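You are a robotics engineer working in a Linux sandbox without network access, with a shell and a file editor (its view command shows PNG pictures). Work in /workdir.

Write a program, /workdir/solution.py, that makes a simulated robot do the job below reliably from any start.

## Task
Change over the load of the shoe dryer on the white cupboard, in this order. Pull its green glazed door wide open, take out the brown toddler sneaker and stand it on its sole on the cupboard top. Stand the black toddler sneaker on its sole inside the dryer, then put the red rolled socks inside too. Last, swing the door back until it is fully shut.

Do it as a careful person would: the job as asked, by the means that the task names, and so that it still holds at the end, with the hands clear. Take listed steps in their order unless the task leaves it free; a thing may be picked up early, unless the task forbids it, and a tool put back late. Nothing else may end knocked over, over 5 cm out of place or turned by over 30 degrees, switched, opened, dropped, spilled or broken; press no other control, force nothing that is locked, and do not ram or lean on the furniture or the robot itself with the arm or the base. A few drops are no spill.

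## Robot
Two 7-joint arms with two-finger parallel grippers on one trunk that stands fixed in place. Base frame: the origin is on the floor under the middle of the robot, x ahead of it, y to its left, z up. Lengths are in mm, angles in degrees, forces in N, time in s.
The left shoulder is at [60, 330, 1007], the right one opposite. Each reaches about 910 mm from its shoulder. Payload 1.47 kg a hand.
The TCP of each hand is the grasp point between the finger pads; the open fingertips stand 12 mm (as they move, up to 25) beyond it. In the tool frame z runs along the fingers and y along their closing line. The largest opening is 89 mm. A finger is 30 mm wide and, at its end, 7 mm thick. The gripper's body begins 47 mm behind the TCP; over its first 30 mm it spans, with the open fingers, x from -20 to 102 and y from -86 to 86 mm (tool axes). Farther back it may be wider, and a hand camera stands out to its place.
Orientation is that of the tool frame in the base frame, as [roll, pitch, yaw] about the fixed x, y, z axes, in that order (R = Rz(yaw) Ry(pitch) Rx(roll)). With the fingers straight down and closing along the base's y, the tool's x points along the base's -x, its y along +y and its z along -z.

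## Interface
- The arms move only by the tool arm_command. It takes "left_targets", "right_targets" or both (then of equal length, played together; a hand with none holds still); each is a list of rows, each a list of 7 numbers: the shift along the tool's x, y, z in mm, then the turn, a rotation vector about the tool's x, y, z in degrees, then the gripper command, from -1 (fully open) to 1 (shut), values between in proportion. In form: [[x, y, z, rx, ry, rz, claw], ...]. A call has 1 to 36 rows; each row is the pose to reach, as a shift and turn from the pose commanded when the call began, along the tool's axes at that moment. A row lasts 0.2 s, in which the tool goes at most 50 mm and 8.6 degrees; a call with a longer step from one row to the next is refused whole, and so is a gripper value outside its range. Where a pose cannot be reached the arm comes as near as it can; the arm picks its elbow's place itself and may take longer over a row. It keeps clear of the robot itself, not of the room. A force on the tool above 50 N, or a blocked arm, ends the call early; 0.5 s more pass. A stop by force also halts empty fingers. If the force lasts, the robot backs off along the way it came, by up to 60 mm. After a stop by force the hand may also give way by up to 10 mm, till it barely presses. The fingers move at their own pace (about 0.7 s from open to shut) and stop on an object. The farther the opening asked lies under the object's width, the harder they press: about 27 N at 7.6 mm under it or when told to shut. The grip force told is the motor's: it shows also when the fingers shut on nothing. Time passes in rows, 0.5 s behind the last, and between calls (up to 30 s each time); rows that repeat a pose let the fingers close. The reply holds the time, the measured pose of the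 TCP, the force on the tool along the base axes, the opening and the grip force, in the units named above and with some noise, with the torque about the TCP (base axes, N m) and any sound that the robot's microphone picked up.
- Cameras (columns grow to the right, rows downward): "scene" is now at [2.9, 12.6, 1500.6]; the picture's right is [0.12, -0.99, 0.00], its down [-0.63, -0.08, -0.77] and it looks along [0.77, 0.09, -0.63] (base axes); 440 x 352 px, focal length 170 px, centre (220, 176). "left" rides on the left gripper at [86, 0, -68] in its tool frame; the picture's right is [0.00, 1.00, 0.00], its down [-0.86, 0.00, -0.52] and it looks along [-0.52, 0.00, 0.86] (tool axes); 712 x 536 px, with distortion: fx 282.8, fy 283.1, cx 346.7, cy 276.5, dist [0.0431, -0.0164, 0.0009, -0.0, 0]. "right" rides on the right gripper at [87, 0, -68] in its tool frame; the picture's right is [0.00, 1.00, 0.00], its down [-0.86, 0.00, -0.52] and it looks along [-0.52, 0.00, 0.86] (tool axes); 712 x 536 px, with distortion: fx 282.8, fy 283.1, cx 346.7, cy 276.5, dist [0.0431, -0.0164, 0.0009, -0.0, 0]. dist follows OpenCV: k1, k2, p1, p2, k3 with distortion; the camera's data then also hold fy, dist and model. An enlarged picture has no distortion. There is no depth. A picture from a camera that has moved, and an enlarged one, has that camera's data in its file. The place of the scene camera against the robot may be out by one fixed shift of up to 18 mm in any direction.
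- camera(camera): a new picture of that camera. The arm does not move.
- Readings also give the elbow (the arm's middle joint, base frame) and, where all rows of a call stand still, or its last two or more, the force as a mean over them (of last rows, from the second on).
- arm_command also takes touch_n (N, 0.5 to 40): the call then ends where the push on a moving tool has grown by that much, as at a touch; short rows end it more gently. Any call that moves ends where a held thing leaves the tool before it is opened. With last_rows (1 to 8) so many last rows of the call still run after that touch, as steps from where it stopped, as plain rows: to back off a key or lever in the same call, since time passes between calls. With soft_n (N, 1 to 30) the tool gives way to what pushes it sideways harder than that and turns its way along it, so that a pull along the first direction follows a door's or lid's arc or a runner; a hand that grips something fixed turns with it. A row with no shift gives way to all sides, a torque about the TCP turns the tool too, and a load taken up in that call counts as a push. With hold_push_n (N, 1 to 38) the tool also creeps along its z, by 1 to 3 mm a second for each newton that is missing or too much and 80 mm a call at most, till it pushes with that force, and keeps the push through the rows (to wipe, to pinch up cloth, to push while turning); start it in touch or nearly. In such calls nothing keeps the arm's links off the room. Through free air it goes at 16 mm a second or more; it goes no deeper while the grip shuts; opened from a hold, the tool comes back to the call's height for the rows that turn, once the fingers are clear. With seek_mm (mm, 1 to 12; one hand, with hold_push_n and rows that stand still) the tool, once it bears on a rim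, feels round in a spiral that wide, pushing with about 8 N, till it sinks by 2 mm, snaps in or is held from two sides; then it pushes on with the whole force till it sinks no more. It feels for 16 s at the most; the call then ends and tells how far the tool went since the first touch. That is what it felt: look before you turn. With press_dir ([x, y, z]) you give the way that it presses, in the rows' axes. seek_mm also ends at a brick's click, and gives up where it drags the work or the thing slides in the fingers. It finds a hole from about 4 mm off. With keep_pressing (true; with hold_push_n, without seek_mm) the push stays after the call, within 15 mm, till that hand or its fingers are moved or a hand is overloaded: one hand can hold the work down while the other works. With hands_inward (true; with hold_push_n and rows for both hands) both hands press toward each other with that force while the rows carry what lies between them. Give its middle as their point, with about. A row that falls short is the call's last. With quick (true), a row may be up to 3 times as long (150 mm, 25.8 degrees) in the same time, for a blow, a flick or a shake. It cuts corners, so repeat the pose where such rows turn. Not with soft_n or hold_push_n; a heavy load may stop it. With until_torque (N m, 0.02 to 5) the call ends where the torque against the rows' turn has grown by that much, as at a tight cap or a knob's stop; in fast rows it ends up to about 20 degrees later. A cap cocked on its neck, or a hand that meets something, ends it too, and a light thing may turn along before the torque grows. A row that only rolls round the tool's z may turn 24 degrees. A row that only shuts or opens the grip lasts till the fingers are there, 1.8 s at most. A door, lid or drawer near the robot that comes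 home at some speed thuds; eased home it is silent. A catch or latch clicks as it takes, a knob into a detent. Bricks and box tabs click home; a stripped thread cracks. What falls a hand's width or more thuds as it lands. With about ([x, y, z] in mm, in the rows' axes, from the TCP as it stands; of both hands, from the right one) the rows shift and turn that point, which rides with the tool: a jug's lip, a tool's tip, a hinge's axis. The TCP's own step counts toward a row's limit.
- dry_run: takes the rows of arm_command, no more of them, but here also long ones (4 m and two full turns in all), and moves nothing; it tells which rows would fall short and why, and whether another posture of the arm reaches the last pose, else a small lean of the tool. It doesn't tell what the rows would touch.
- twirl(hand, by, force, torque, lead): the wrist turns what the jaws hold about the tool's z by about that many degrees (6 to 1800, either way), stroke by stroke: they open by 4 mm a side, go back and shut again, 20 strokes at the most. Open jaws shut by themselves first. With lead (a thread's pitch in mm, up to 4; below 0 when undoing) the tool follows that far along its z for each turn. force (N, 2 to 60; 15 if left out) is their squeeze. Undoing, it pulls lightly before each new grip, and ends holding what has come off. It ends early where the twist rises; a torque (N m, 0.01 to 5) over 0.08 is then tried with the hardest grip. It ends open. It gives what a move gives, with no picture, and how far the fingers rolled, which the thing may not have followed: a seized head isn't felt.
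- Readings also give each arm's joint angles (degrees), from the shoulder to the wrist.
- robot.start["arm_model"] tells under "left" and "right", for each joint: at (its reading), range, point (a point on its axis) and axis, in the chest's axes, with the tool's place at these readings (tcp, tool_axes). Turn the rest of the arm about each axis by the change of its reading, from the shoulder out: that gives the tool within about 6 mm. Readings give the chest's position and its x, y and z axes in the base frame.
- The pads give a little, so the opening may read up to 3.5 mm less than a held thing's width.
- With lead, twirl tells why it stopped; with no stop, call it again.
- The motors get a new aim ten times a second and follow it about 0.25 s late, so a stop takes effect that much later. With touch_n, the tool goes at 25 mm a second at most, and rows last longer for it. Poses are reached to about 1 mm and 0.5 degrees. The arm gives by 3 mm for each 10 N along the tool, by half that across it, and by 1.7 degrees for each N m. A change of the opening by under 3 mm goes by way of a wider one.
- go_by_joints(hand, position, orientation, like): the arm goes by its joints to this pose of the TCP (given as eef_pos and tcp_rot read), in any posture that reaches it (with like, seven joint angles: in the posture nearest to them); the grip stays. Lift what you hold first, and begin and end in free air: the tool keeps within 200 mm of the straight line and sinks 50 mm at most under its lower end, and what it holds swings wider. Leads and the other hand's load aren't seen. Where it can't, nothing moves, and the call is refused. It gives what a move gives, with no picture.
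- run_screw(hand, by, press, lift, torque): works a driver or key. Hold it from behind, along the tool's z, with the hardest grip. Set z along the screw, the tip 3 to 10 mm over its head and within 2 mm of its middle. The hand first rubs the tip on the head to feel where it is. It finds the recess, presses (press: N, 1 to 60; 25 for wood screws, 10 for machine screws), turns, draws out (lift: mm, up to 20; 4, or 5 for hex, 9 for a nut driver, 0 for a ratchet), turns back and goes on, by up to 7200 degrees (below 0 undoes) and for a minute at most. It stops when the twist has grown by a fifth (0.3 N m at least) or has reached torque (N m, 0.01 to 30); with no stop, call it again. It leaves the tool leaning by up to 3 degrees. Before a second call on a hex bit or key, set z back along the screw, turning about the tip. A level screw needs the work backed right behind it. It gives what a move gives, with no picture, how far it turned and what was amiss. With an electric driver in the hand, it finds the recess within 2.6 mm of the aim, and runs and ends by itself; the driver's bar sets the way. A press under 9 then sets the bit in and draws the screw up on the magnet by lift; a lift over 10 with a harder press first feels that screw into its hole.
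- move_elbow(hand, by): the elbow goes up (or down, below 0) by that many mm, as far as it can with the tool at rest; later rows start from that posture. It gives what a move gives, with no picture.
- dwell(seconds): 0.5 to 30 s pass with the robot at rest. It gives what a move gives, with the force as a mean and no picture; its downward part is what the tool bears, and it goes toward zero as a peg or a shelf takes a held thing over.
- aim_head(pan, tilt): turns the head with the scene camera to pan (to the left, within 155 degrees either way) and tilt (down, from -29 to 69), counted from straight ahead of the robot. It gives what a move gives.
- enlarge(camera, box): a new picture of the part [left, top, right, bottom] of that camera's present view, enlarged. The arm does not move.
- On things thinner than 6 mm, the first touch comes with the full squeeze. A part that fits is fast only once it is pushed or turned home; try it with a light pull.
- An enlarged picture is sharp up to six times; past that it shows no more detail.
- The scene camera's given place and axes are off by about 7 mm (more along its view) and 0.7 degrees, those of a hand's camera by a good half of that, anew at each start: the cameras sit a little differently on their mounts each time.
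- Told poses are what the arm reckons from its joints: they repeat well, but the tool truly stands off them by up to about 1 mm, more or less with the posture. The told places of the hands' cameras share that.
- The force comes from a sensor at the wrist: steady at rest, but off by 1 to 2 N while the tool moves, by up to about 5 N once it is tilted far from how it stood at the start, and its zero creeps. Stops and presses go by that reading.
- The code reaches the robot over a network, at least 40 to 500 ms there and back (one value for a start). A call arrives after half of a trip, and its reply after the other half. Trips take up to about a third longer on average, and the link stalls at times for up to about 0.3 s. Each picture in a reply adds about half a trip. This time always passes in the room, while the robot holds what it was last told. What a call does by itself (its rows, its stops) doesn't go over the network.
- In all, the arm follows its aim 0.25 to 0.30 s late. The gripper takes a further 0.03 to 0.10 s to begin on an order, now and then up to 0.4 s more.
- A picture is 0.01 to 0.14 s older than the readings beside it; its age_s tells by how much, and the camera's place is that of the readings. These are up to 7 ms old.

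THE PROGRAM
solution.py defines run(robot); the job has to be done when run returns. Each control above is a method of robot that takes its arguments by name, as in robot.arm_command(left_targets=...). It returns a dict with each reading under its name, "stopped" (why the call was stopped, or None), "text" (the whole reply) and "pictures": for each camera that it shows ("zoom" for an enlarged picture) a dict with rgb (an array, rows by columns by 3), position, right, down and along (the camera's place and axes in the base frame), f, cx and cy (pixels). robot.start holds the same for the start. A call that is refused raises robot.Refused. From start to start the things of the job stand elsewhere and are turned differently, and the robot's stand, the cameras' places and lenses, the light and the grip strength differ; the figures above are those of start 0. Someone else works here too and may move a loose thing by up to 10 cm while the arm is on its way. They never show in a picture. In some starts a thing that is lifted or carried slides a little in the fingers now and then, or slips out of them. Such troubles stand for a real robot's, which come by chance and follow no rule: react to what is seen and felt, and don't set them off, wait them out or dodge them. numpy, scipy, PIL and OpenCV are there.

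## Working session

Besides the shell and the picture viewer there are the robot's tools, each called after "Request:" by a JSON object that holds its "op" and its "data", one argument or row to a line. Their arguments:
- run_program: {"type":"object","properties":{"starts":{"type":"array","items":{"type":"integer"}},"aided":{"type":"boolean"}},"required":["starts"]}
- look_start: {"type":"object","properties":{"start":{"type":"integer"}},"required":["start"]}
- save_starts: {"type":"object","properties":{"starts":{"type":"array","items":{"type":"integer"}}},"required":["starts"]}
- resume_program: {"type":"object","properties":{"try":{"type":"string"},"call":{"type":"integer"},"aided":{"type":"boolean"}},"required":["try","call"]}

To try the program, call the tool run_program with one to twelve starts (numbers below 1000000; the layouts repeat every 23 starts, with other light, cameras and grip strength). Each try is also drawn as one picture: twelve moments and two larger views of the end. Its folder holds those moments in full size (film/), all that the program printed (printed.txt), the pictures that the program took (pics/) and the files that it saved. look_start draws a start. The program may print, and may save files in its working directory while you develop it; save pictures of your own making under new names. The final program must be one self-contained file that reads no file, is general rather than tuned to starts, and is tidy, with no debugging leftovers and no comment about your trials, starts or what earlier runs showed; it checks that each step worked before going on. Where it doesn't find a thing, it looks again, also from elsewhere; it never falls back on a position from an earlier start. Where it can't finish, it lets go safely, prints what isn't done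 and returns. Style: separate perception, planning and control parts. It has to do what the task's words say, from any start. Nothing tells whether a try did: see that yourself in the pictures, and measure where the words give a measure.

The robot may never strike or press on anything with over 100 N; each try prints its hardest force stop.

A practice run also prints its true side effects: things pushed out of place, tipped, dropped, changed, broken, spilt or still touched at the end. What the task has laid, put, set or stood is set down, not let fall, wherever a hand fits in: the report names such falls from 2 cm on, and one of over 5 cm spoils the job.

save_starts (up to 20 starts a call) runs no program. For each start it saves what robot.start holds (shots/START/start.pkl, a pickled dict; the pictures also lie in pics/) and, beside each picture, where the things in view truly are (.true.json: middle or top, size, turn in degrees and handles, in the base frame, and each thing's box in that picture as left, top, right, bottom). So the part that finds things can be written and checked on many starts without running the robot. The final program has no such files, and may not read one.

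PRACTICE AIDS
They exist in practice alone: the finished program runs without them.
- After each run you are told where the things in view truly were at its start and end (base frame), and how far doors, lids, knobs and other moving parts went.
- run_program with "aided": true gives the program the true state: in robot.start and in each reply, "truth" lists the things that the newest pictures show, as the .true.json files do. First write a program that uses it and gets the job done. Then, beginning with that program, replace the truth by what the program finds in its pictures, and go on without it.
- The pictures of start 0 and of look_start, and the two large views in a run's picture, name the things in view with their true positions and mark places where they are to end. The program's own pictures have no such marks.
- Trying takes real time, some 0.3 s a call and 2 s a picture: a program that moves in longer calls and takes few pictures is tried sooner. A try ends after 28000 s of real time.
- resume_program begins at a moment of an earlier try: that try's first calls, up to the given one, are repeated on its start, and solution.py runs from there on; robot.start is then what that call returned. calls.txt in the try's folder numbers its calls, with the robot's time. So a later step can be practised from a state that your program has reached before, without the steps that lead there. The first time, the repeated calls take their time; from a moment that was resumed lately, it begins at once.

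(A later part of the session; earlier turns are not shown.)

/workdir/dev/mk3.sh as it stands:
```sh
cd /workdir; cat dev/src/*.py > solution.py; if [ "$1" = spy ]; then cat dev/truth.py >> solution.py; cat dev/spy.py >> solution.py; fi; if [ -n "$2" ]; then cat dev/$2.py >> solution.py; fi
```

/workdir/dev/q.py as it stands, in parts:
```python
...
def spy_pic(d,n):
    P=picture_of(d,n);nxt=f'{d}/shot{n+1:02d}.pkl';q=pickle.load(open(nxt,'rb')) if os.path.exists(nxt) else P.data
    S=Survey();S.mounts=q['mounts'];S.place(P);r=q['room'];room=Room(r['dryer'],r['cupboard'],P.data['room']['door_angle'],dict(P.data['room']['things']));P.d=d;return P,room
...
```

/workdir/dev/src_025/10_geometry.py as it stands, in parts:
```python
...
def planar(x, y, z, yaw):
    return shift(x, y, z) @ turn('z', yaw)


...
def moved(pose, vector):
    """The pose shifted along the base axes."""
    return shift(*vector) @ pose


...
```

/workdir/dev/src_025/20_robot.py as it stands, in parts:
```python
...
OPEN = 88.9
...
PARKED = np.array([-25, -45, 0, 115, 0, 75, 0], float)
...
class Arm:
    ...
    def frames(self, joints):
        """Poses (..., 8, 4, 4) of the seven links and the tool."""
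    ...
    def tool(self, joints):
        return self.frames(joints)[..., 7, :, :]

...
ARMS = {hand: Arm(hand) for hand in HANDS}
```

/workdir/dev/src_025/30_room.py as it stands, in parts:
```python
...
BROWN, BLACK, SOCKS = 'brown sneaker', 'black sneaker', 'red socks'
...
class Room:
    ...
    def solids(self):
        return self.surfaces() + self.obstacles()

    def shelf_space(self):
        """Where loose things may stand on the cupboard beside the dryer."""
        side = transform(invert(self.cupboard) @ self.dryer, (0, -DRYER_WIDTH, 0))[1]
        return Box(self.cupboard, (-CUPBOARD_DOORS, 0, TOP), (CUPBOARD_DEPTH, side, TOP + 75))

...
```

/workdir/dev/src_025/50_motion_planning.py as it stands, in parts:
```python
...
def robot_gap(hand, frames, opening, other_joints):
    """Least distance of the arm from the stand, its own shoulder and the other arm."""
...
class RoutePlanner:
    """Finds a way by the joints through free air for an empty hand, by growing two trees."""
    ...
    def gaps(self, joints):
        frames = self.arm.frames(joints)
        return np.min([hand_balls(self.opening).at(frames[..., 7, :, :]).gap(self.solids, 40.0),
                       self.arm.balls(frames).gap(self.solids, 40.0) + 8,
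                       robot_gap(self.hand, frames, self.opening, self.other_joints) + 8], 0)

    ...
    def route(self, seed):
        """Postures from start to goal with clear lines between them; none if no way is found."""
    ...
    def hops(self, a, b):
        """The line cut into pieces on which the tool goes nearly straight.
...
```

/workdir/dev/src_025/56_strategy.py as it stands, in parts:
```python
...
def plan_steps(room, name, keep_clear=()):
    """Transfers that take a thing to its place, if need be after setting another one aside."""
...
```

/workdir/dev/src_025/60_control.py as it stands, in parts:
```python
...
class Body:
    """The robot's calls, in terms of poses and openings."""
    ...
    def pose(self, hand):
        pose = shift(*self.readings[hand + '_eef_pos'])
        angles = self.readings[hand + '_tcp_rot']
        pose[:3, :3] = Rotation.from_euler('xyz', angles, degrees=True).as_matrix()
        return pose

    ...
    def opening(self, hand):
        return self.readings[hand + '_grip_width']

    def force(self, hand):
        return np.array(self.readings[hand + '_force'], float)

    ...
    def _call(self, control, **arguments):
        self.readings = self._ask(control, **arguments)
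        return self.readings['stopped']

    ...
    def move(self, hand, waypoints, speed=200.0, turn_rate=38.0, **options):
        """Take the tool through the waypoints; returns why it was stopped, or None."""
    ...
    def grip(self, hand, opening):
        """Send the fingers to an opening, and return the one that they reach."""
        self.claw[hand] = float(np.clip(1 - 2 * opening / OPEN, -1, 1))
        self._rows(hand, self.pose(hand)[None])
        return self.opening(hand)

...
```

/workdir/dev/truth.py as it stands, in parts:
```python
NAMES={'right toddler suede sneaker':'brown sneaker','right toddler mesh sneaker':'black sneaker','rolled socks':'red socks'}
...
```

```bash
cd /workdir && tail -24 runs/026_start28/log.txt | cut -c1-220; echo ------; sed -n '/PLAN t135/,$p' runs/026_start33/log.txt | cut -c1-250
```

```text
169.3 r 1 [718.0, -196.9, 846.1] F [-0.7, -0.2, 0.3] w 42.9 27.8
      T r mesh sneaker [731.0, -184.0, 835.0] 41.0 tilt 0 [800.0, 870.0] in hand [ 5.1 -1.4 20.8]
170.6 r 3 [718.2, -197.3, 866.4] F [0.0, 0.0, -1.0] w 42.9 28.2
      T r mesh sneaker [731.0, -184.0, 856.0] 41.0 tilt 0 [820.0, 891.0] in hand [ 5.6 -1.7 20.4]
176.8 r 27 [668.2, 204.9, 901.4] F [-0.3, -0.2, -0.5] w 41.0 26.4
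      T r mesh sneaker [688.0, 211.0, 889.0] 14.0 tilt 8 [844.0, 934.0] in hand [ 6.  -1.1 23.4]
178.8 r 11 [668.2, 205.5, 888.3] F [-0.1, 0.1, 0.5] w 41.0 26.9 stopped in row 7 (right hand): the force on the tool changed by as much as was asked; the commanded pose now l
      T r mesh sneaker [688.0, 212.0, 876.0] 14.0 tilt 7 [831.0, 920.0] in hand [ 6.  -1.5 23.4]
180.3 r 1 [668.3, 205.5, 888.0] F [0.0, 0.0, 0.1] w 88.5 0.2
182.6 r 7 [568.6, 195.0, 927.2] F [-0.4, 0.0, -0.2] w 88.5 0.0
   SHOT 14 right carry_out<carry_out<bring
  seen black sneaker shot 14 err [ 0.4 -1.5 -0.2] tilt 0 changed [2.3 1.5] roll 0 judge 0.99 0.86
PLAN t183 red s r c12 x15 h30 p147 sk0 in
189.2 r J [562.9, 153.5, 892.9] F [0.1, 0.0, 0.1] w 88.5 0.1
190.8 r J [478.6, 181.2, 901.9] F [0.4, 0.1, 0.3] w 88.5 0.1
192.6 r J [386.3, 210.8, 1018.3] F [0.2, 0.1, 0.4] w 88.5 0.0
194.0 r J [329.6, 216.1, 1067.4] F [0.4, -0.3, 0.1] w 88.5 0.1
195.5 r J [268.5, 218.9, 1089.5] F [0.1, -0.3, 0.1] w 88.5 0.1
196.7 r J [206.7, 219.9, 1079.0] F [0.6, -0.1, 0.6] w 88.5 0.0
198.2 r J [302.1, 151.2, 994.9] F [-0.1, -0.1, 0.3] w 88.5 0.1
199.6 r J [381.2, 52.1, 967.4] F [0.2, 0.2, 0.2] w 88.5 0.0
200.9 r J [431.6, -60.9, 988.4] F [-0.1, 0.6, 0.2] w 88.5 0.0
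202.1 r J [442.7, -168.9, 1041.2] F [-0.1, -0.2, 0.4] w 88.5 0.1
204.7 r J [359.6, -468.6, 1282.6] F [0.0, 0.2, -0.1] w 88.5 0.0
------
PLAN t135 black r c53 x-34 h30 p90 sk38 top
141.3 r J [811.5, -385.8, 968.7] F [-0.2, -0.5, 0.1] w 88.8 0.0
143.3 r J [767.6, -505.1, 1079.3] F [0.3, -0.9, 0.4] w 88.8 0.2
144.7 r J [666.5, -609.2, 1248.5] F [0.1, -1.0, 0.8] w 88.8 0.1
146.6 r J [719.5, -512.3, 1157.6] F [0.5, -0.9, 0.6] w 88.8 0.1
147.6 r J [748.5, -399.2, 1071.6] F [-0.2, -1.0, 0.4] w 88.8 0.0
149.8 r J [732.9, -160.9, 925.8] F [-0.6, 0.1, 0.0] w 88.8 0.0
   SHOT 12 right approach<carry_out<carry_out
  seen black sneaker shot 12 err [ 2.1 -1.1  0.5] tilt 0 changed [1.  1.5] roll 0 judge 0.97 0.94
152.4 r 3 [731.8, -158.8, 896.4] F [-0.3, 0.1, -0.2] w 88.8 0.0
   SHOT 13 right approach<carry_out<carry_out
  seen black sneaker shot 13 err [ 1.1 -1.1 -1. ] tilt 0 changed [1.  1.5] roll 0 judge 0.97 0.96
156.2 r 3 [740.6, -137.1, 842.1] F [-0.2, -0.2, 0.3] w 88.8 0.1
157.9 r 1 [740.7, -137.0, 841.8] F [-0.8, -0.1, 0.2] w 63.1 24.3
      T r mesh sneaker [780.0, -134.0, 835.0] -3.0 tilt 0 [800.0, 870.0] in hand [ 33.6 -16.1  14.5]
159.1 r 3 [741.3, -137.0, 862.0] F [-0.6, 0.0, -0.7] w 63.1 24.3
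      T r mesh sneaker [780.0, -133.0, 856.0] -2.0 tilt 1 [820.0, 891.0] in hand [ 32.8 -16.6  14.1]
164.6 r 23 [631.3, -219.4, 851.2] F [1.1, 0.1, 2.2] w 39.6 26.4 stopped in row 23 (right hand): the held thing left the tool; the commanded pose is now the measured one
      T r mesh sneaker [610.0, -183.0, 835.0] 119.0 tilt 0 [800.0, 870.0] in hand [42.2 -0.7 16.1]
  STOP 164.6 stopped in row 23 (right hand): the held thing left the tool; the commanded pose is now th
169.8 r 23 [741.4, -137.8, 861.4] F [-0.4, 0.0, -0.5] w 38.9 25.7
      T r mesh sneaker [783.0, -149.0, 848.0] -26.0 tilt 24 [800.0, 896.0] in hand [42.2 -2.9 15.8]
171.1 r 11 [742.0, -136.7, 855.8] F [-0.3, 0.0, 0.1] w 38.9 25.9 stopped in row 4 (right hand): the force on the tool changed by as much as was asked; the commanded pose now l
      T r mesh sneaker [783.0, -149.0, 843.0] -26.0 tilt 24 [794.0, 891.0] in hand [42.1 -1.9 14.8]
172.3 r 1 [741.9, -136.8, 856.2] F [-0.4, 0.1, 0.4] w 88.8 0.1
173.9 r 5 [731.9, -159.5, 925.2] F [0.1, 0.0, 0.2] w 88.8 0.1
   SHOT 14 right carry_out<carry_out<bring
  seen black sneaker shot 14 err [ 0.7 -0.4 -0.5] tilt 0 changed [12.3 16.5] roll 0 judge 0.98 0.88
176.7 r J [698.2, -210.6, 935.2] F [-0.3, 0.0, 0.4] w 88.8 0.1
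177.9 r J [640.0, -226.1, 945.3] F [-0.3, -0.5, 0.4] w 88.8 0.0
179.0 r J [659.9, -211.8, 923.3] F [-0.2, -0.6, 0.3] w 88.8 0.2
180.2 r J [672.6, -192.7, 922.3] F [-0.5, -0.9, 0.5] w 88.8 0.0
   SHOT 15 right views<examine<find
181.9 r J [649.1, -229.8, 927.1] F [0.0, -0.5, 0.2] w 88.8 0.1
183.3 r J [607.0, -225.3, 982.0] F [-0.2, 0.0, 0.1] w 88.8 0.0
184.4 r J [618.7, -233.7, 970.2] F [-0.6, 0.0, 0.1] w 88.8 0.0
185.6 r J [632.9, -244.4, 960.9] F [-0.7, 0.0, 0.0] w 88.8 0.1
186.8 r J [649.4, -259.5, 955.3] F [-0.7, 0.0, -0.1] w 88.8 0.0
188.1 r J [667.9, -280.5, 952.8] F [-1.0, 0.0, -0.1] w 88.8 0.1
   SHOT 16 right views<examine<find
  examined black roll 0 yaw -13 [ 786.8 -138.5  835. ] true (0, -13.0, [786.0, -139.0, 835.0]) shot 16
PLAN t188 red s r c5 x0 h30 p72 sk0 top
196.8 r J [662.5, -260.3, 956.7] F [-0.7, -0.3, 0.0] w 88.8 0.1
198.0 r J [655.9, -246.7, 959.8] F [-0.6, 0.2, -0.3] w 88.8 0.0
199.0 r J [659.8, -247.4, 949.4] F [-0.6, 0.1, 0.0] w 88.8 0.0
200.1 r J [663.8, -249.5, 941.4] F [-0.4, -0.1, 0.1] w 88.8 0.0
201.3 r J [676.9, -254.2, 927.7] F [-0.3, 0.0, 0.3] w 88.8 0.0
203.1 r J [716.1, -259.1, 925.0] F [0.2, -0.4, 0.4] w 88.8 0.0
   SHOT 17 right approach<carry_out<carry_out
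  seen black sneaker shot 17 err [ 1.7 -1.4 -0.5] tilt 0 changed [2.2 0. ] roll 0 judge 0.96 0.92
  seen red socks shot 17 err [ 2.  -3.7 -0.5] tilt 0 changed [1. 0.] roll 0 judge 1.00 0.97
204.9 r 3 [714.4, -260.4, 887.3] F [0.1, -0.5, 0.6] w 88.8 0.1
   SHOT 18 right approach<carry_out<carry_out
  seen black sneaker shot 18 err [ 1.7 -1.4 -0.5] tilt 0 changed [0. 0.] roll 0 judge 0.93 0.93
  seen red socks shot 18 err [ 2.  -2.7 -0.5] tilt 0 changed [1. 0.] roll 0 judge 1.00 0.98
208.6 r 3 [733.1, -263.5, 830.3] F [0.1, -0.3, 0.5] w 88.8 0.0
210.2 r 1 [733.7, -263.0, 833.8] F [-1.3, -0.7, 5.6] w 45.6 19.5
      T rolled socks [733.0, -263.0, 830.0] -16.0 tilt 1 [800.0, 860.0] in hand [-1.8  0.2  3.4]
211.4 r 3 [732.9, -264.8, 846.0] F [0.1, -0.5, -0.1] w 41.5 22.9
      T rolled socks [733.0, -265.0, 841.0] -16.0 tilt 1 [811.0, 872.0] in hand [-1.4  0.1  4.8]
212.8 r 4 [728.3, -284.9, 850.2] F [0.0, -0.3, 0.2] w 41.5 22.2
      T rolled socks [728.0, -285.0, 846.0] 0.0 tilt 5 [813.0, 879.0] in hand [-1.6  0.1  3.9]
214.7 r 12 [728.6, -285.3, 835.1] F [0.2, -0.6, 1.1] w 41.5 22.0 stopped in row 7 (right hand): the force on the tool changed by as much as was asked; the commanded pose now l
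      T rolled socks [728.0, -285.0, 830.0] 0.0 tilt 6 [797.0, 864.0] in hand [-2.1 -0.3  4.7]
215.8 r 1 [728.4, -285.7, 834.4] F [-0.1, -0.8, 0.9] w 88.8 0.1
217.6 r 6 [709.6, -284.9, 924.9] F [0.1, -0.5, 0.5] w 88.8 0.1
   SHOT 19 right carry_out<carry_out<bring
  seen black sneaker shot 19 err [ 1.7 -1.4 -0.5] tilt 0 changed [0. 0.] roll 0 judge 0.96 0.90
  seen red socks shot 19 err [ 2.4 -5.3  0. ] tilt 19 changed [16.3  0. ] roll 0 judge 0.96 0.94
PLAN t218 black r c34 x0 h30 p90 sk24 top
222.1 r J [770.5, -210.4, 931.8] F [-0.1, 0.1, 0.1] w 88.8 0.1
223.3 r J [781.5, -164.3, 925.1] F [-0.5, 0.2, 0.3] w 88.8 0.0
   SHOT 20 right approach<carry_out<carry_out
  seen black sneaker shot 20 err [ 1.7  0.6 -0.5] tilt 0 changed [2. 0.] roll 0 judge 0.98 0.92
225.1 r 3 [782.1, -162.4, 896.6] F [-0.3, 0.2, 0.4] w 88.8 0.1
   SHOT 21 right approach<carry_out<carry_out
  seen black sneaker shot 21 err [ 1.7  0.6 -0.5] tilt 0 changed [0. 0.] roll 0 judge 0.98 0.91
228.9 r 3 [787.4, -138.7, 843.0] F [-0.5, -0.2, 0.3] w 88.8 0.1
229.9 r 1 [787.6, -139.4, 843.5] F [-0.3, 0.7, 0.1] w 54.0 25.6 stops so far: 1, the hardest at 50 N stopped in row 1 (right hand): the force on the tool passed its limit at 50 N (the readings are from after the
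      T r mesh sneaker [786.0, -129.0, 835.0] -8.0 tilt 0 [800.0, 870.0] in hand [-4.  -5.4 11.7]
  STOP 229.9 stopped in row 1 (right hand): the force on the tool passed its limit at 50 N (the reading
231.1 r 3 [788.6, -139.7, 861.8] F [-0.4, 0.2, -0.7] w 54.0 25.9 stops so far: 1, the hardest at 50 N
      T r mesh sneaker [787.0, -129.0, 854.0] -8.0 tilt 0 [818.0, 889.0] in hand [-4.  -6.  11.2]
235.1 r 17 [616.1, -243.9, 855.5] F [3.5, 2.6, 7.4] w 54.0 25.2 stops so far: 1, the hardest at 50 N
      T r mesh sneaker [613.0, -250.0, 842.0] 110.0 tilt 25 [794.0, 891.0] in hand [-5.1 -4.7 13.4]
236.1 r 13 [615.6, -244.2, 855.5] F [0.2, -0.4, 1.3] w 54.0 25.3 stops so far: 1, the hardest at 50 N stopped in row 2 (right hand): the force on the tool changed by as much as was asked; the commanded pose now l
      T r mesh sneaker [612.0, -250.0, 842.0] 110.0 tilt 25 [794.0, 891.0] in hand [-4.7 -5.1 13.4]
237.3 r 1 [616.5, -243.9, 855.4] F [0.2, 0.0, 0.2] w 88.8 0.0 stops so far: 1, the hardest at 50 N
238.9 r 5 [614.4, -247.5, 925.2] F [0.3, 0.0, 0.3] w 88.8 0.0 stops so far: 1, the hardest at 50 N
   SHOT 22 right carry_out<carry_out<bring
  seen black sneaker shot 22 err [ 1.5 -1.4 -0.5] tilt 0 changed [15.2  4.5] roll 0 judge 0.93 0.89
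241.3 r J [608.3, -247.1, 929.6] F [0.1, -0.3, 0.4] w 88.8 0.0 stops so far: 1, the hardest at 50 N
242.3 r J [601.1, -246.9, 934.4] F [0.1, -0.2, 0.6] w 88.8 0.1 stops so far: 1, the hardest at 50 N
243.4 r J [593.7, -247.2, 939.5] F [0.1, -0.4, 0.4] w 88.8 0.0 stops so far: 1, the hardest at 50 N
244.5 r J [585.2, -246.3, 944.8] F [0.2, -0.6, 0.4] w 88.8 0.1 stops so far: 1, the hardest at 50 N
245.6 r J [575.5, -246.2, 949.9] F [0.1, -0.4, 0.5] w 88.8 0.1 stops so far: 1, the hardest at 50 N
246.7 r J [564.0, -245.3, 953.0] F [-0.1, -0.6, 0.7] w 88.8 0.1 stops so far: 1, the hardest at 50 N
247.8 r J [552.7, -243.2, 956.6] F [0.2, -0.7, 0.6] w 88.8 0.0 stops so far: 1, the hardest at 50 N
248.8 r J [540.5, -239.7, 959.5] F [0.1, -0.4, 0.5] w 88.8 0.0 stops so far: 1, the hardest at 50 N
   SHOT 23 right views<examine<find
251.1 r J [541.7, -324.0, 1048.1] F [0.4, -0.7, 0.8] w 88.8 0.1 stops so far: 1, the hardest at 50 N
252.1 r J [505.7, -398.1, 1136.0] F [0.3, -0.7, 0.5] w 88.8 0.0 stops so far: 1, the hardest at 50 N
253.6 r J [358.3, -468.7, 1282.8] F [0.2, -1.1, 0.7] w 88.8 0.1 stops so far: 1, the hardest at 50 N
256.6 l J [499.5, 251.1, 1159.8] F [0.1, -0.1, -0.4] w 88.8 0.1 stops so far: 1, the hardest at 50 N
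258.1 l J [428.6, 6.9, 1013.1] F [0.4, 0.0, 0.2] w 88.8 0.2 stops so far: 1, the hardest at 50 N
259.3 l J [465.6, -34.8, 1003.8] F [0.4, -0.4, 0.0] w 88.8 0.1 stops so far: 1, the hardest at 50 N
260.4 l J [499.0, -72.6, 980.6] F [0.4, -0.6, -0.1] w 88.8 0.0 stops so far: 1, the hardest at 50 N
261.6 l J [524.2, -105.5, 945.8] F [1.1, 0.2, 0.4] w 88.8 0.0 stops so far: 1, the hardest at 50 N
262.9 l J [538.2, -132.7, 898.8] F [0.1, -0.8, 0.4] w 88.8 0.1 stops so far: 1, the hardest at 50 N
   SHOT 24 left views<examine<find
265.5 l J [521.2, -143.9, 1061.8] F [0.5, 0.0, 0.1] w 88.8 0.1 stops so far: 1, the hardest at 50 N
266.6 l J [468.7, -131.0, 1213.8] F [0.1, -0.1, 0.3] w 88.8 0.0 stops so far: 1, the hardest at 50 N
268.4 l J [526.6, -60.6, 1227.7] F [0.4, -0.2, -0.3] w 88.8 0.1 stops so far: 1, the hardest at 50 N
269.5 l J [566.2, 23.2, 1240.4] F [0.4, 0.7, -0.6] w 88.8 0.1 stops so far: 1, the hardest at 50 N
270.7 l J [584.3, 113.9, 1253.2] F [-0.1, -0.1, 0.3] w 88.8 0.2 stops so far: 1, the hardest at 50 N
271.8 l J [579.2, 207.0, 1264.1] F [0.1, -0.1, -0.4] w 88.8 0.0 stops so far: 1, the hardest at 50 N
273.7 l J [358.2, 469.3, 1282.7] F [-0.3, 0.2, 0.5] w 88.8 0.0 stops so far: 1, the hardest at 50 N
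275.4 r J [428.8, -520.4, 1181.2] F [0.0, -0.8, 0.3] w 88.8 0.0 stops so far: 1, the hardest at 50 N
277.8 r J [508.9, -381.5, 951.5] F [-1.0, -0.4, 0.1] w 88.8 0.0 stops so far: 1, the hardest at 50 N
   SHOT 25 right views<examine<find
  examined black roll 0 yaw 108 [ 628.4 -242.   835. ] true (0, 110.0, [627.0, -242.0, 835.0]) shot 25
PLAN t278 black l c16 x0 h26 p135 sk12 in
286.2 r J [427.1, -524.0, 1183.2] F [-0.1, -0.8, 0.5] w 88.8 0.1 stops so far: 1, the hardest at 50 N
287.8 r J [358.4, -469.7, 1282.0] F [0.3, -1.0, 0.6] w 88.8 0.0 stops so far: 1, the hardest at 50 N
290.6 l J [523.1, 104.9, 1122.0] F [0.3, 0.4, 0.2] w 88.8 0.1 stops so far: 1, the hardest at 50 N
291.7 l J [488.3, -7.8, 1072.9] F [0.3, 0.1, 0.1] w 88.8 0.0 stops so far: 1, the hardest at 50 N
293.6 l J [421.1, -109.2, 1028.6] F [0.5, -0.1, 0.3] w 88.8 0.1 stops so far: 1, the hardest at 50 N
294.8 l J [323.6, -195.4, 993.7] F [0.0, -0.4, -0.1] w 88.8 0.1 stops so far: 1, the hardest at 50 N
296.8 l J [409.5, -123.0, 1025.8] F [0.6, -0.5, -0.1] w 88.8 0.0 stops so far: 1, the hardest at 50 N
297.8 l J [474.2, -34.2, 1065.3] F [0.3, -0.2, -0.1] w 88.8 0.0 stops so far: 1, the hardest at 50 N
299.8 l J [513.8, 62.8, 1107.4] F [0.3, -0.1, 0.1] w 88.8 0.1 stops so far: 1, the hardest at 50 N
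300.8 l J [527.0, 163.3, 1150.4] F [0.5, 0.6, 0.6] w 88.8 0.0 stops so far: 1, the hardest at 50 N
302.8 l J [358.1, 469.6, 1283.0] F [0.1, 0.0, 0.1] w 88.8 0.1 stops so far: 1, the hardest at 50 N
```

```bash
cd /workdir && cat > dev/s1.py <<'EOF'
import glob,re,os
for d in sorted(glob.glob('/workdir/runs/*_start*')):
    if not os.path.exists(d+'/log.txt') or int(d.split('/')[-1][:3])<13: continue
    t=open(d+'/log.txt').read()
    for blk in t.split('PLAN ')[1:]:
        head=blk.split('\n')[0]
        m=re.search(r'sk(\d+)',head)
        if not m or int(m[1])==0 or 'lying' in blk[:200]: continue
        rows=re.findall(r'\] w ([\d.]+) [\d.]+.*\n\s+T .*?\] (-?[\d.]+) tilt (\d+)',blk)
        print(d[-11:],head,' '.join(f'{float(w):.0f}/{float(y):.0f}/{t}' for w,y,t in rows))
EOF
python3 dev/s1.py
```

```text
/014_start0 t77 brown r c23 x15 h26 p147 sk10 top 56/-177/0 56/-176/0 56/-161/0 56/-161/0
/014_start0 t107 black r c34 x-17 h46 p147 sk20 in 41/-106/0 41/-106/1 40/-129/1 40/-130/0
014_start12 t112 black r c13 x15 h26 p90 sk12 top 59/-22/0 59/-23/1 59/-162/12 59/-162/12
014_start16 t138 black r c26 x30 h26 p147 sk10 in 64/-97/0 64/-97/0 63/-162/1 63/-162/1
014_start16 t177 red s r c25 x15 h30 p147 sk10 in 
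/014_start6 t137 red s r c9 x-17 h30 p45 sk10 in 46/150/0 43/150/2 43/176/1 43/176/1
015_start14 t140 black r c15 x-17 h42 p58 sk10 top 
015_start14 t148 black r c24 x15 h26 p135 sk16 in 77/126/96
015_start14 t163 black r c21 x0 h26 p135 sk16 in 74/122/97 74/121/97 71/14/90 71/14/90
015_start15 t154 black r c30 x-17 h46 p45 sk10 in 41/-23/0 41/-22/1 41/-4/1 41/-4/1
015_start17 t130 black l c19 x15 h26 p135 sk12 in 56/152/0 56/152/0 55/-176/12 55/-176/12
015_start18 t111 black r c29 x-17 h30 p122 sk26 top 48/146/4 42/147/13 42/147/13
015_start18 t142 black r c36 x-17 h30 p122 sk26 top 46/148/6 42/149/12 40/145/7 40/145/8
015_start18 t166 black l c13 x15 h26 p135 sk10 in 
015_start18 t181 black l c17 x0 h26 p135 sk16 in 54/148/0 52/147/2 52/-174/11 52/-174/10
015_start19 t116 black r c33 x-17 h46 p147 sk20 in 42/-117/0 42/-117/0
015_start19 t157 black r c20 x0 h34 p147 sk16 in 46/-131/0 46/-131/0
015_start19 t185 black r c20 x15 h26 p135 sk16 in 56/-132/0 56/-132/0 56/-179/12 56/-179/12
015_start19 t224 red s r c12 x-17 h30 p45 sk10 in 51/-169/1 46/-169/0 46/166/1 46/167/0
015_start21 t92 black r c27 x15 h26 p147 sk23 top 64/-111/0 64/-111/0 64/-146/12 64/-146/12
/016_start2 t154 brown r c20 x0 h30 p147 sk10 top 51/175/0 51/175/1 51/171/0 50/171/0
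/016_start2 t270 red s r c19 x15 h30 p135 sk16 in 46/-74/2 42/-75/3 42/-177/15 42/-178/16
/016_start3 t147 black r c28 x-17 h46 p45 sk10 in 45/71/0 45/71/0 45/71/0 45/67/62
/016_start3 t204 black r c30 x-34 h38 p45 sk16 in 42/60/4 40/58/7 40/27/5 40/27/5
/019_start2 t408 red s r c19 x15 h30 p135 sk16 in 42/-76/2 42/-76/2 42/-178/14 42/-178/15
/019_start3 t172 brown r c24 x15 h26 p147 sk10 top 55/146/0 55/146/1 55/170/1 55/170/1
/019_start5 t394 black r c35 x-34 h38 p20 sk16 in 46/40/2 41/38/10 41/38/10 41/55/82 41/55/82
/019_start5 t577 red s r c31 x0 h42 p135 sk10 in 47/110/2 45/110/2 42/-16/3 42/-16/3
026_start24 t92 brown r c17 x15 h26 p147 sk10 top 56/172/0 56/171/0 54/-172/3 54/-172/3
026_start24 t150 black r c32 x-34 h38 p45 sk16 in 40/89/7 40/89/7 40/-1/5 40/-2/5
026_start33 t135 black r c53 x-34 h30 p90 sk38 top 63/-3/0 63/-2/1 40/119/0 39/-26/24 39/-26/24
026_start33 t218 black r c34 x0 h30 p90 sk24 top 54/-8/0 54/-8/0 54/110/25 54/110/25
026_start33 t278 black l c16 x0 h26 p135 sk12 in 
```

```bash
cd /workdir && cat dev/p4.py | head -40; cat > dev/s2.py <<'EOF'
exec(open('/workdir/dev/q.py').read())
for d,n,name in (('/workdir/runs/026_start28',14,SOCKS),('/workdir/runs/026_start33',25,BLACK)):
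    P,room=spy_pic(d,n);st=P.data['state']
    for t in P.truth:
        if t['name'] in NAMES: print(t['name'],t['centre'],t['yaw'])
    if n==25: room.things[BLACK]=planar(628.4,-242,800,108)
    T=plan_steps(room,name)[0];h=T.motion.hand
    print(h,T.cost,T.motion.posture,ARMS[h].tool(T.motion.posture)[:3,3])
    j=np.array(st[h+'_joint angles']) if n==14 else PARKED
    pl=RoutePlanner(h,OPEN,room.solids()+[room.shelf_space()],PARKED,j,T.motion.posture)
    r=pl.route(0)
    for a,b in zip(r,r[1:]):
        for q in pl.hops(a,b):
            fr=ARMS[h].frames(q);print(q,fr[7,:3,3],pl.gaps(q[None]),robot_gap(h,fr[None],OPEN,PARKED), fr[3,:3,3],fr[5,:3,3])
EOF
export OMP_NUM_THREADS=1 OPENBLAS_NUM_THREADS=1; python3 dev/s2.py
```

```text
# cache: calibrated mounts with the true furniture, and the pictures of things
__name__='x';exec(open('/workdir/dev/p2.py').read())
import os
def cases(d):
    f=d+'/cal.pkl'
    if not os.path.exists(f):
        S,room,T=survey_of(d)
        for n in tags_of(d):
            P=picture_of(d,n)
            if P.camera!='scene': S.calibrate(P)
        pickle.dump((S.mounts,room.dryer,room.cupboard),open(f,'wb'))
    mounts,D,C=pickle.load(open(f,'rb'));S=Survey();S.mounts=mounts
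    for n,tag in tags_of(d).items():
        if tag in('top','rack','hover','near','left','lost') or n==2:
            P=S.place(picture_of(d,n))
            if P.camera=='scene': continue
            room=Room(D,C,0 if n==2 else 105);P.tag=tag
            th={NAMES[t['name']]:t for t in P.truth if t['name'] in NAMES}
            for name,t in th.items():
                Q=truth_things([t])[name];Q[2,3]=RACK if room.in_dryer(Q) else TOP
                if (t['tilt']>8 and name!=SOCKS) or (n==2 and name==BROWN): continue
                yield P,room,name,Q
right toddler suede sneaker [850.0, -239.0, 833.0] -165.0
right toddler mesh sneaker [683.0, 213.0, 871.0] 13.0
rolled socks [579.0, -139.0, 830.0] 106.0
right 12.354031975115838 [-58.6  75.5  83.9  92.6 -18.3  71.9 -86. ] [ 601.3 -203.7  925. ]
[102.   53.6 -61.7  98.6  26.7  12.7  25.3] [545.4 202.4 937.7] [13.1] [45.] [  53.1  -75.2 1160.7] [ 330.2  105.  1042.1]
[103.4  53.1 -61.9  98.3  26.3  11.8  25.5] [533.  218.6 947.7] [11.9] [45.] [  47.4  -76.8 1163. ] [ 319.8  112.1 1047.2]
[104.7  52.6 -62.   98.   25.9  11.   25.8] [520.  234.4 957.7] [19.4] [45.] [  41.8  -78.6 1165.3] [ 309.3  118.8 1052.3]
[109.9  22.6 -62.  104.9  17.    2.5  24.2] [ 488.3  226.6 1148.7] [23.3] [45.] [  57.4 -186.8 1268. ] [ 298.5   57.1 1192.6]
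[112.5   7.6 -62.  108.3  12.5  -1.7  23.4] [ 481.   197.2 1225.2] [40.] [45.] [  78.6 -253.7 1294.1] [ 303.    10.6 1238.8]
[115.1  -7.4 -62.  111.7   8.   -5.9  22.6] [ 479.9  156.8 1286.3] [40.] [45.] [ 107.5 -322.2 1300.7] [ 313.3  -39.6 1267.4]
[ 92.8  -6.7 -48.8 107.7   5.3   3.6  16.6] [ 539.9   93.2 1298.9] [40.] [45.] [  99.5 -327.9 1302. ] [ 350.9  -82.7 1298.5]
[ 70.6  -6.  -35.7 103.8   2.7  13.   10.6] [ 590.6   19.2 1305.1] [40.] [45.] [  92.7 -329.2 1302.9] [ 380.3 -129.  1326.6]
[ 48.3  -5.4 -22.5  99.8  -0.   22.4   4.6] [ 630.4  -64.7 1305.8] [40.] [45.] [  88.9 -327.7 1303.2] [ 402.5 -177.3 1351.4]
[26.1 -4.7 -9.4 95.9 -2.7 31.9 -1.4] [ 656.6 -157.7 1302.4] [40.] [45.] [  88.6 -325.5 1303.3] [ 418.3 -227.2 1373.5]
[ 3.9 -4.   3.8 91.9 -5.4 41.3 -7.4] [ 666.2 -257.5 1296.6] [40.] [45.] [  91.3 -324.4 1303. ] [ 427.7 -279.  1393.2]
[-18.4  -3.4  16.9  87.9  -8.1  50.8 -13.4] [ 656.4 -360.8 1290.3] [40.] [45.] [  96.1 -325.9 1302.4] [ 429.9 -332.7 1411.2]
[-40.6  -2.7  30.1  84.  -10.7  60.2 -19.4] [ 625.1 -462.4 1285.1] [40.] [45.] [ 101.1 -330.6 1301.8] [ 423.6 -387.9 1428.3]
[-62.9  -2.   43.2  80.  -13.4  69.7 -25.4] [ 572.3 -556.6 1282.4] [40.] [45.] [ 104.7 -338.4 1301.2] [ 407.4 -442.9 1445.3]
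[-61.8  17.3  53.4  83.2 -14.6  70.2 -40.5] [ 631.9 -509.4 1115.2] [40.] [45.] [ 152.5 -413.4 1277.3] [ 492.1 -484.9 1330.9]
[-60.7  36.7  63.6  86.3 -15.9  70.8 -55.7] [ 647.4 -413.6  991.2] [40.] [45.] [ 195.8 -476.2 1227.9] [ 546.7 -485.6 1217.9]
[-58.6  75.5  83.9  92.6 -18.3  71.9 -86. ] [ 601.3 -203.7  925. ] [32.4] [45.] [ 253.1 -546.1 1075. ] [ 582.4 -426.  1055. ]
right toddler suede sneaker [879.0, -250.0, 833.0] -135.0
right toddler mesh sneaker [627.0, -242.0, 835.0] 110.0
rolled socks [728.0, -296.0, 831.0] 0.0
left 16.165240712598766 [ 21.6  42.   27.   90.2   0.3   7.7 -42. ] [ 606.9 -204.4  925. ]
[  1.9 -17.1  23.7 117.5   8.   48.4 -67. ] [ 510.6   86.  1132. ] [40.] [45.] [  18.9  310.2 1301.2] [ 337.7  163.1 1307.6]
[  8.6 -10.2  29.6 118.1  10.   41.7 -83.7] [ 472.6  -23.3 1085.9] [40.] [45.] [  49.4  305.4 1303.5] [ 327.    93.9 1264.1]
[  15.3   -3.2   35.6  118.7   12.1   35.1 -100.5] [ 404.3 -121.2 1042.7] [40.] [45.] [  77.2  293.6 1301.9] [ 295.    30.3 1221. ]
[  22.1    3.8   41.5  119.3   14.1   28.4 -117.2] [ 310.8 -200.4 1005. ] [40.] [45.] [ 101.1  275.8 1296.8] [ 244.5  -22.9 1180.4]
[  28.8   10.7   47.4  119.9   16.1   21.7 -134. ] [ 198.8 -255.7  974.9] [32.9] [24.9] [ 119.8  253.1 1288.3] [ 179.4  -61.6 1144.2]
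[  27.    18.5   42.3  112.5   12.1   18.2 -111. ] [ 298.7 -272.4  981.4] [40.] [45.] [ 159.7  239.5 1272.5] [ 253.4  -69.7 1134.8]
[ 25.2  26.3  37.2 105.1   8.2  14.7 -88. ] [ 404.8 -269.   974.1] [40.] [45.] [ 198.   229.9 1251. ] [ 328.5  -66.  1114.3]
[ 21.6  42.   27.   90.2   0.3   7.7 -42. ] [ 606.9 -204.4  925. ] [22.9] [45.] [ 265.7  222.8 1193.6] [ 466.7  -24.4 1046.1]
```

```bash
cd /workdir && grep -n -E " 22[5-9]\.| 23[01]\." runs/026_start33/calls.txt; grep -n -E " 15[2-9]\." runs/026_start33/calls.txt; cat > dev/xr.py <<'EOF'
def run(robot):
    np.set_printoptions(precision=1,suppress=True,linewidth=170)
    b=Body(robot);h='right'
    def say(s):
        t=[t for t in b.readings['truth'] if 'mesh' in t['name']];print(s,b.readings['clock'],b.pose(h)[:3,3],b.force(h),b.opening(h),b.readings['stopped'],t and (t[0]['centre'],t[0]['yaw'],t[0]['tilt'],t[0]['foot_top_z'][0]))
    say('start')
    for w in range(80,30,-6):
        b.grip(h,w);say(w)
    b.grip(h,0);say('shut')
    b.move(h,[moved(b.pose(h),(0,0,20))]);say('up')
EOF
sh dev/mk3.sh no xr
```

```text
141:141 225.1 s arm_command
142:142 225.2 s camera
143:143 228.9 s arm_command
144:144 229.9 s arm_command
145:145 231.1 s arm_command
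98:98 152.4 s arm_command
99:99 152.5 s camera
100:100 156.2 s arm_command
101:101 157.9 s arm_command
102:102 159.1 s arm_command
```

Request:
{"op": "resume_program", "data": {
  "try": "026_start33",
  "call": 143,
  "aided": true
}}

```text
start 33: the program ran to its end; ended at 239 s after 11 calls; force stops 0; side effects: toddler black right is still touched; picture: runs/027_start33/film.png
truly, at the start (base frame, mm): shoe dryer door middle [619.0, 110.0, 953.0], turned to 0.0 degrees (shut 0.0, open 110.0); right toddler suede sneaker middle [730.0, 70.0, 869.0], turned -180.0 degrees; shoe-care cupboard top top [805.0, 300.0, 800.0], turned -90.0 degrees; right toddler mesh sneaker middle [774.0, -134.0, 835.0], turned 4.0 degrees; shoe dryer top [790.0, 120.0, 836.0], turned 90.0 degrees; rolled socks middle [732.0, -261.0, 830.0], turned -16.0 degrees; start button of the shoe dryer middle [608.0, -30.0, 1128.0], slid to -0.0 (shut 0.0, open 4.0)
truly, at the end (base frame, mm): shoe dryer door middle [407.0, 366.0, 953.0], turned to 104.5 degrees (shut 0.0, open 110.0); right toddler suede sneaker middle [879.0, -250.0, 833.0], turned -135.0 degrees; shoe-care cupboard top top [805.0, 300.0, 800.0], turned -90.0 degrees; right toddler mesh sneaker middle [788.0, -129.0, 854.0], turned -9.0 degrees; shoe dryer top [790.0, 120.0, 836.0], turned 90.0 degrees; rolled socks middle [728.0, -296.0, 831.0], turned 0.0 degrees; shoe dryer plug middle [1038.0, -240.0, 960.0], turned -90.0 degrees; shoe dryer middle [806.0, 120.0, 977.0], turned 90.0 degrees; start button of the shoe dryer middle [608.0, -30.0, 1128.0], slid to -0.0 (shut 0.0, open 4.0)
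truly, parts that move: shoe dryer door turns from 0 (shut) to 110 (open) degrees: 0 at the start, 0 to 104.5 on the way, 104.5 at the end; start button of the shoe dryer slides from 0 (shut) to 4 (open) mm: -0 at the start, -0 to -0 on the way, -0 at the end; shoe dryer fan turns from 0 (shut) to 360 (open) degrees: -0 at the start, -0 to -0 on the way, -0 at the end
start 228.9 [ 787.4 -138.8  843.1] [-0.5 -0.2  0.3] 88.8 None ([786.0, -139.0, 835.0], -13.0, 0, 800.0)
80 229.9 [ 787.5 -138.8  841.8] [-0.4  0.1  0.3] 79.9 None ([786.0, -139.0, 835.0], -13.0, 0, 800.0)
74 230.9 [ 787.5 -139.   842.6] [-0.5  0.   0. ] 73.9 None ([786.0, -138.0, 835.0], -13.0, 0, 800.0)
68 231.8 [ 787.6 -139.5  842.3] [-0.5 -0.1  0.5] 67.9 None ([786.0, -136.0, 835.0], -12.0, 0, 800.0)
62 232.8 [ 787.8 -139.8  842.6] [-0.1 -0.8  0.3] 62.4 None ([787.0, -133.0, 835.0], -10.0, 0, 800.0)
56 233.6 [ 787.4 -138.9  842.7] [-0.3 -0.6  0.6] 56.4 None ([787.0, -130.0, 835.0], -10.0, 0, 800.0)
50 234.6 [ 788.3 -138.6  843. ] [-1.4  1.2  1.5] 54.0 None ([788.0, -128.0, 835.0], -9.0, 0, 800.0)
44 235.7 [ 787.9 -139.1  843. ] [-1.2  0.6  3. ] 54.0 None ([788.0, -129.0, 835.0], -9.0, 0, 800.0)
38 236.4 [ 787.9 -139.1  843. ] [-1.   0.7  2.8] 54.0 None ([788.0, -129.0, 835.0], -9.0, 0, 800.0)
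32 237.2 [ 788.  -139.1  843. ] [-1.   0.7  2.7] 54.0 None ([788.0, -129.0, 835.0], -9.0, 0, 800.0)
shut 238.0 [ 788.  -139.1  843. ] [-1.   0.6  2.7] 54.0 None ([788.0, -129.0, 835.0], -9.0, 0, 800.0)
up 239.1 [ 787.9 -139.5  861.7] [-0.5  0.2 -0.6] 54.0 None ([788.0, -129.0, 854.0], -9.0, 0, 818.0)
```

```bash
cd /workdir && cat > dev/xr.py <<'EOF'
def run(robot):
    np.set_printoptions(precision=1,suppress=True,linewidth=170)
    b=Body(robot);h='right'
    def say(s):
        t=[t for t in b.readings['truth'] if 'mesh' in t['name']];print(s,b.readings['clock'],b.pose(h)[:3,3],b.force(h),b.opening(h),b.readings['stopped'],t and (t[0]['centre'],t[0]['yaw'],t[0]['tilt'],t[0]['foot_top_z'][0]))
    say('start')
    b._call(robot.arm_command,right_targets=[[0]*6+[c] for c in np.linspace(-1,1,13)[1:]]);b.claw[h]=1;say('ramp')
    b.grip(h,OPEN);say('open')
    b.grip(h,0);say('shut')
    b.move(h,[moved(b.pose(h),(0,0,20))]);say('up')
EOF
sh dev/mk3.sh no xr
```

```text
(no output)
```

Request:
{"op": "resume_program", "data": {
  "try": "026_start33",
  "call": 143,
  "aided": true
}}

```text
start 33: the program ran to its end; ended at 237 s after 4 calls; force stops 0; side effects: toddler black right is still touched; picture: runs/028_start33/film.png
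truly, at the start (base frame, mm): shoe dryer door middle [619.0, 110.0, 953.0], turned to 0.0 degrees (shut 0.0, open 110.0); right toddler suede sneaker middle [730.0, 70.0, 869.0], turned -180.0 degrees; shoe-care cupboard top top [805.0, 300.0, 800.0], turned -90.0 degrees; right toddler mesh sneaker middle [774.0, -134.0, 835.0], turned 4.0 degrees; shoe dryer top [790.0, 120.0, 836.0], turned 90.0 degrees; rolled socks middle [732.0, -261.0, 830.0], turned -16.0 degrees; start button of the shoe dryer middle [608.0, -30.0, 1128.0], slid to -0.0 (shut 0.0, open 4.0)
truly, at the end (base frame, mm): shoe dryer door middle [407.0, 366.0, 953.0], turned to 104.5 degrees (shut 0.0, open 110.0); right toddler suede sneaker middle [879.0, -250.0, 833.0], turned -135.0 degrees; shoe-care cupboard top top [805.0, 300.0, 800.0], turned -90.0 degrees; right toddler mesh sneaker middle [788.0, -128.0, 854.0], turned -9.0 degrees; shoe dryer top [790.0, 120.0, 836.0], turned 90.0 degrees; rolled socks middle [728.0, -296.0, 831.0], turned 0.0 degrees; shoe dryer plug middle [1038.0, -240.0, 960.0], turned -90.0 degrees; shoe dryer middle [806.0, 120.0, 977.0], turned 90.0 degrees; start button of the shoe dryer middle [608.0, -30.0, 1128.0], slid to -0.0 (shut 0.0, open 4.0)
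truly, parts that move: shoe dryer door turns from 0 (shut) to 110 (open) degrees: 0 at the start, 0 to 104.5 on the way, 104.5 at the end; start button of the shoe dryer slides from 0 (shut) to 4 (open) mm: -0 at the start, -0 to -0 on the way, -0 at the end
start 228.9 [ 787.4 -138.8  843.1] [-0.5 -0.2  0.3] 88.8 None ([786.0, -139.0, 835.0], -13.0, 0, 800.0)
ramp 233.1 [ 788.  -139.3  842.8] [-0.9  0.1  2.6] 54.0 None ([788.0, -129.0, 835.0], -9.0, 0, 800.0)
open 234.3 [ 787.9 -139.4  842.4] [-0.2  0.2  0. ] 88.8 None ([788.0, -129.0, 835.0], -9.0, 0, 800.0)
shut 236.1 [ 787.7 -138.8  842.5] [-0.4  0.2  0.2] 54.5 None ([788.0, -128.0, 835.0], -9.0, 0, 800.0)
up 237.0 [ 788.3 -138.6  861.7] [-0.5  0.2 -1.2] 54.5 None ([788.0, -128.0, 854.0], -9.0, 1, 819.0)
```

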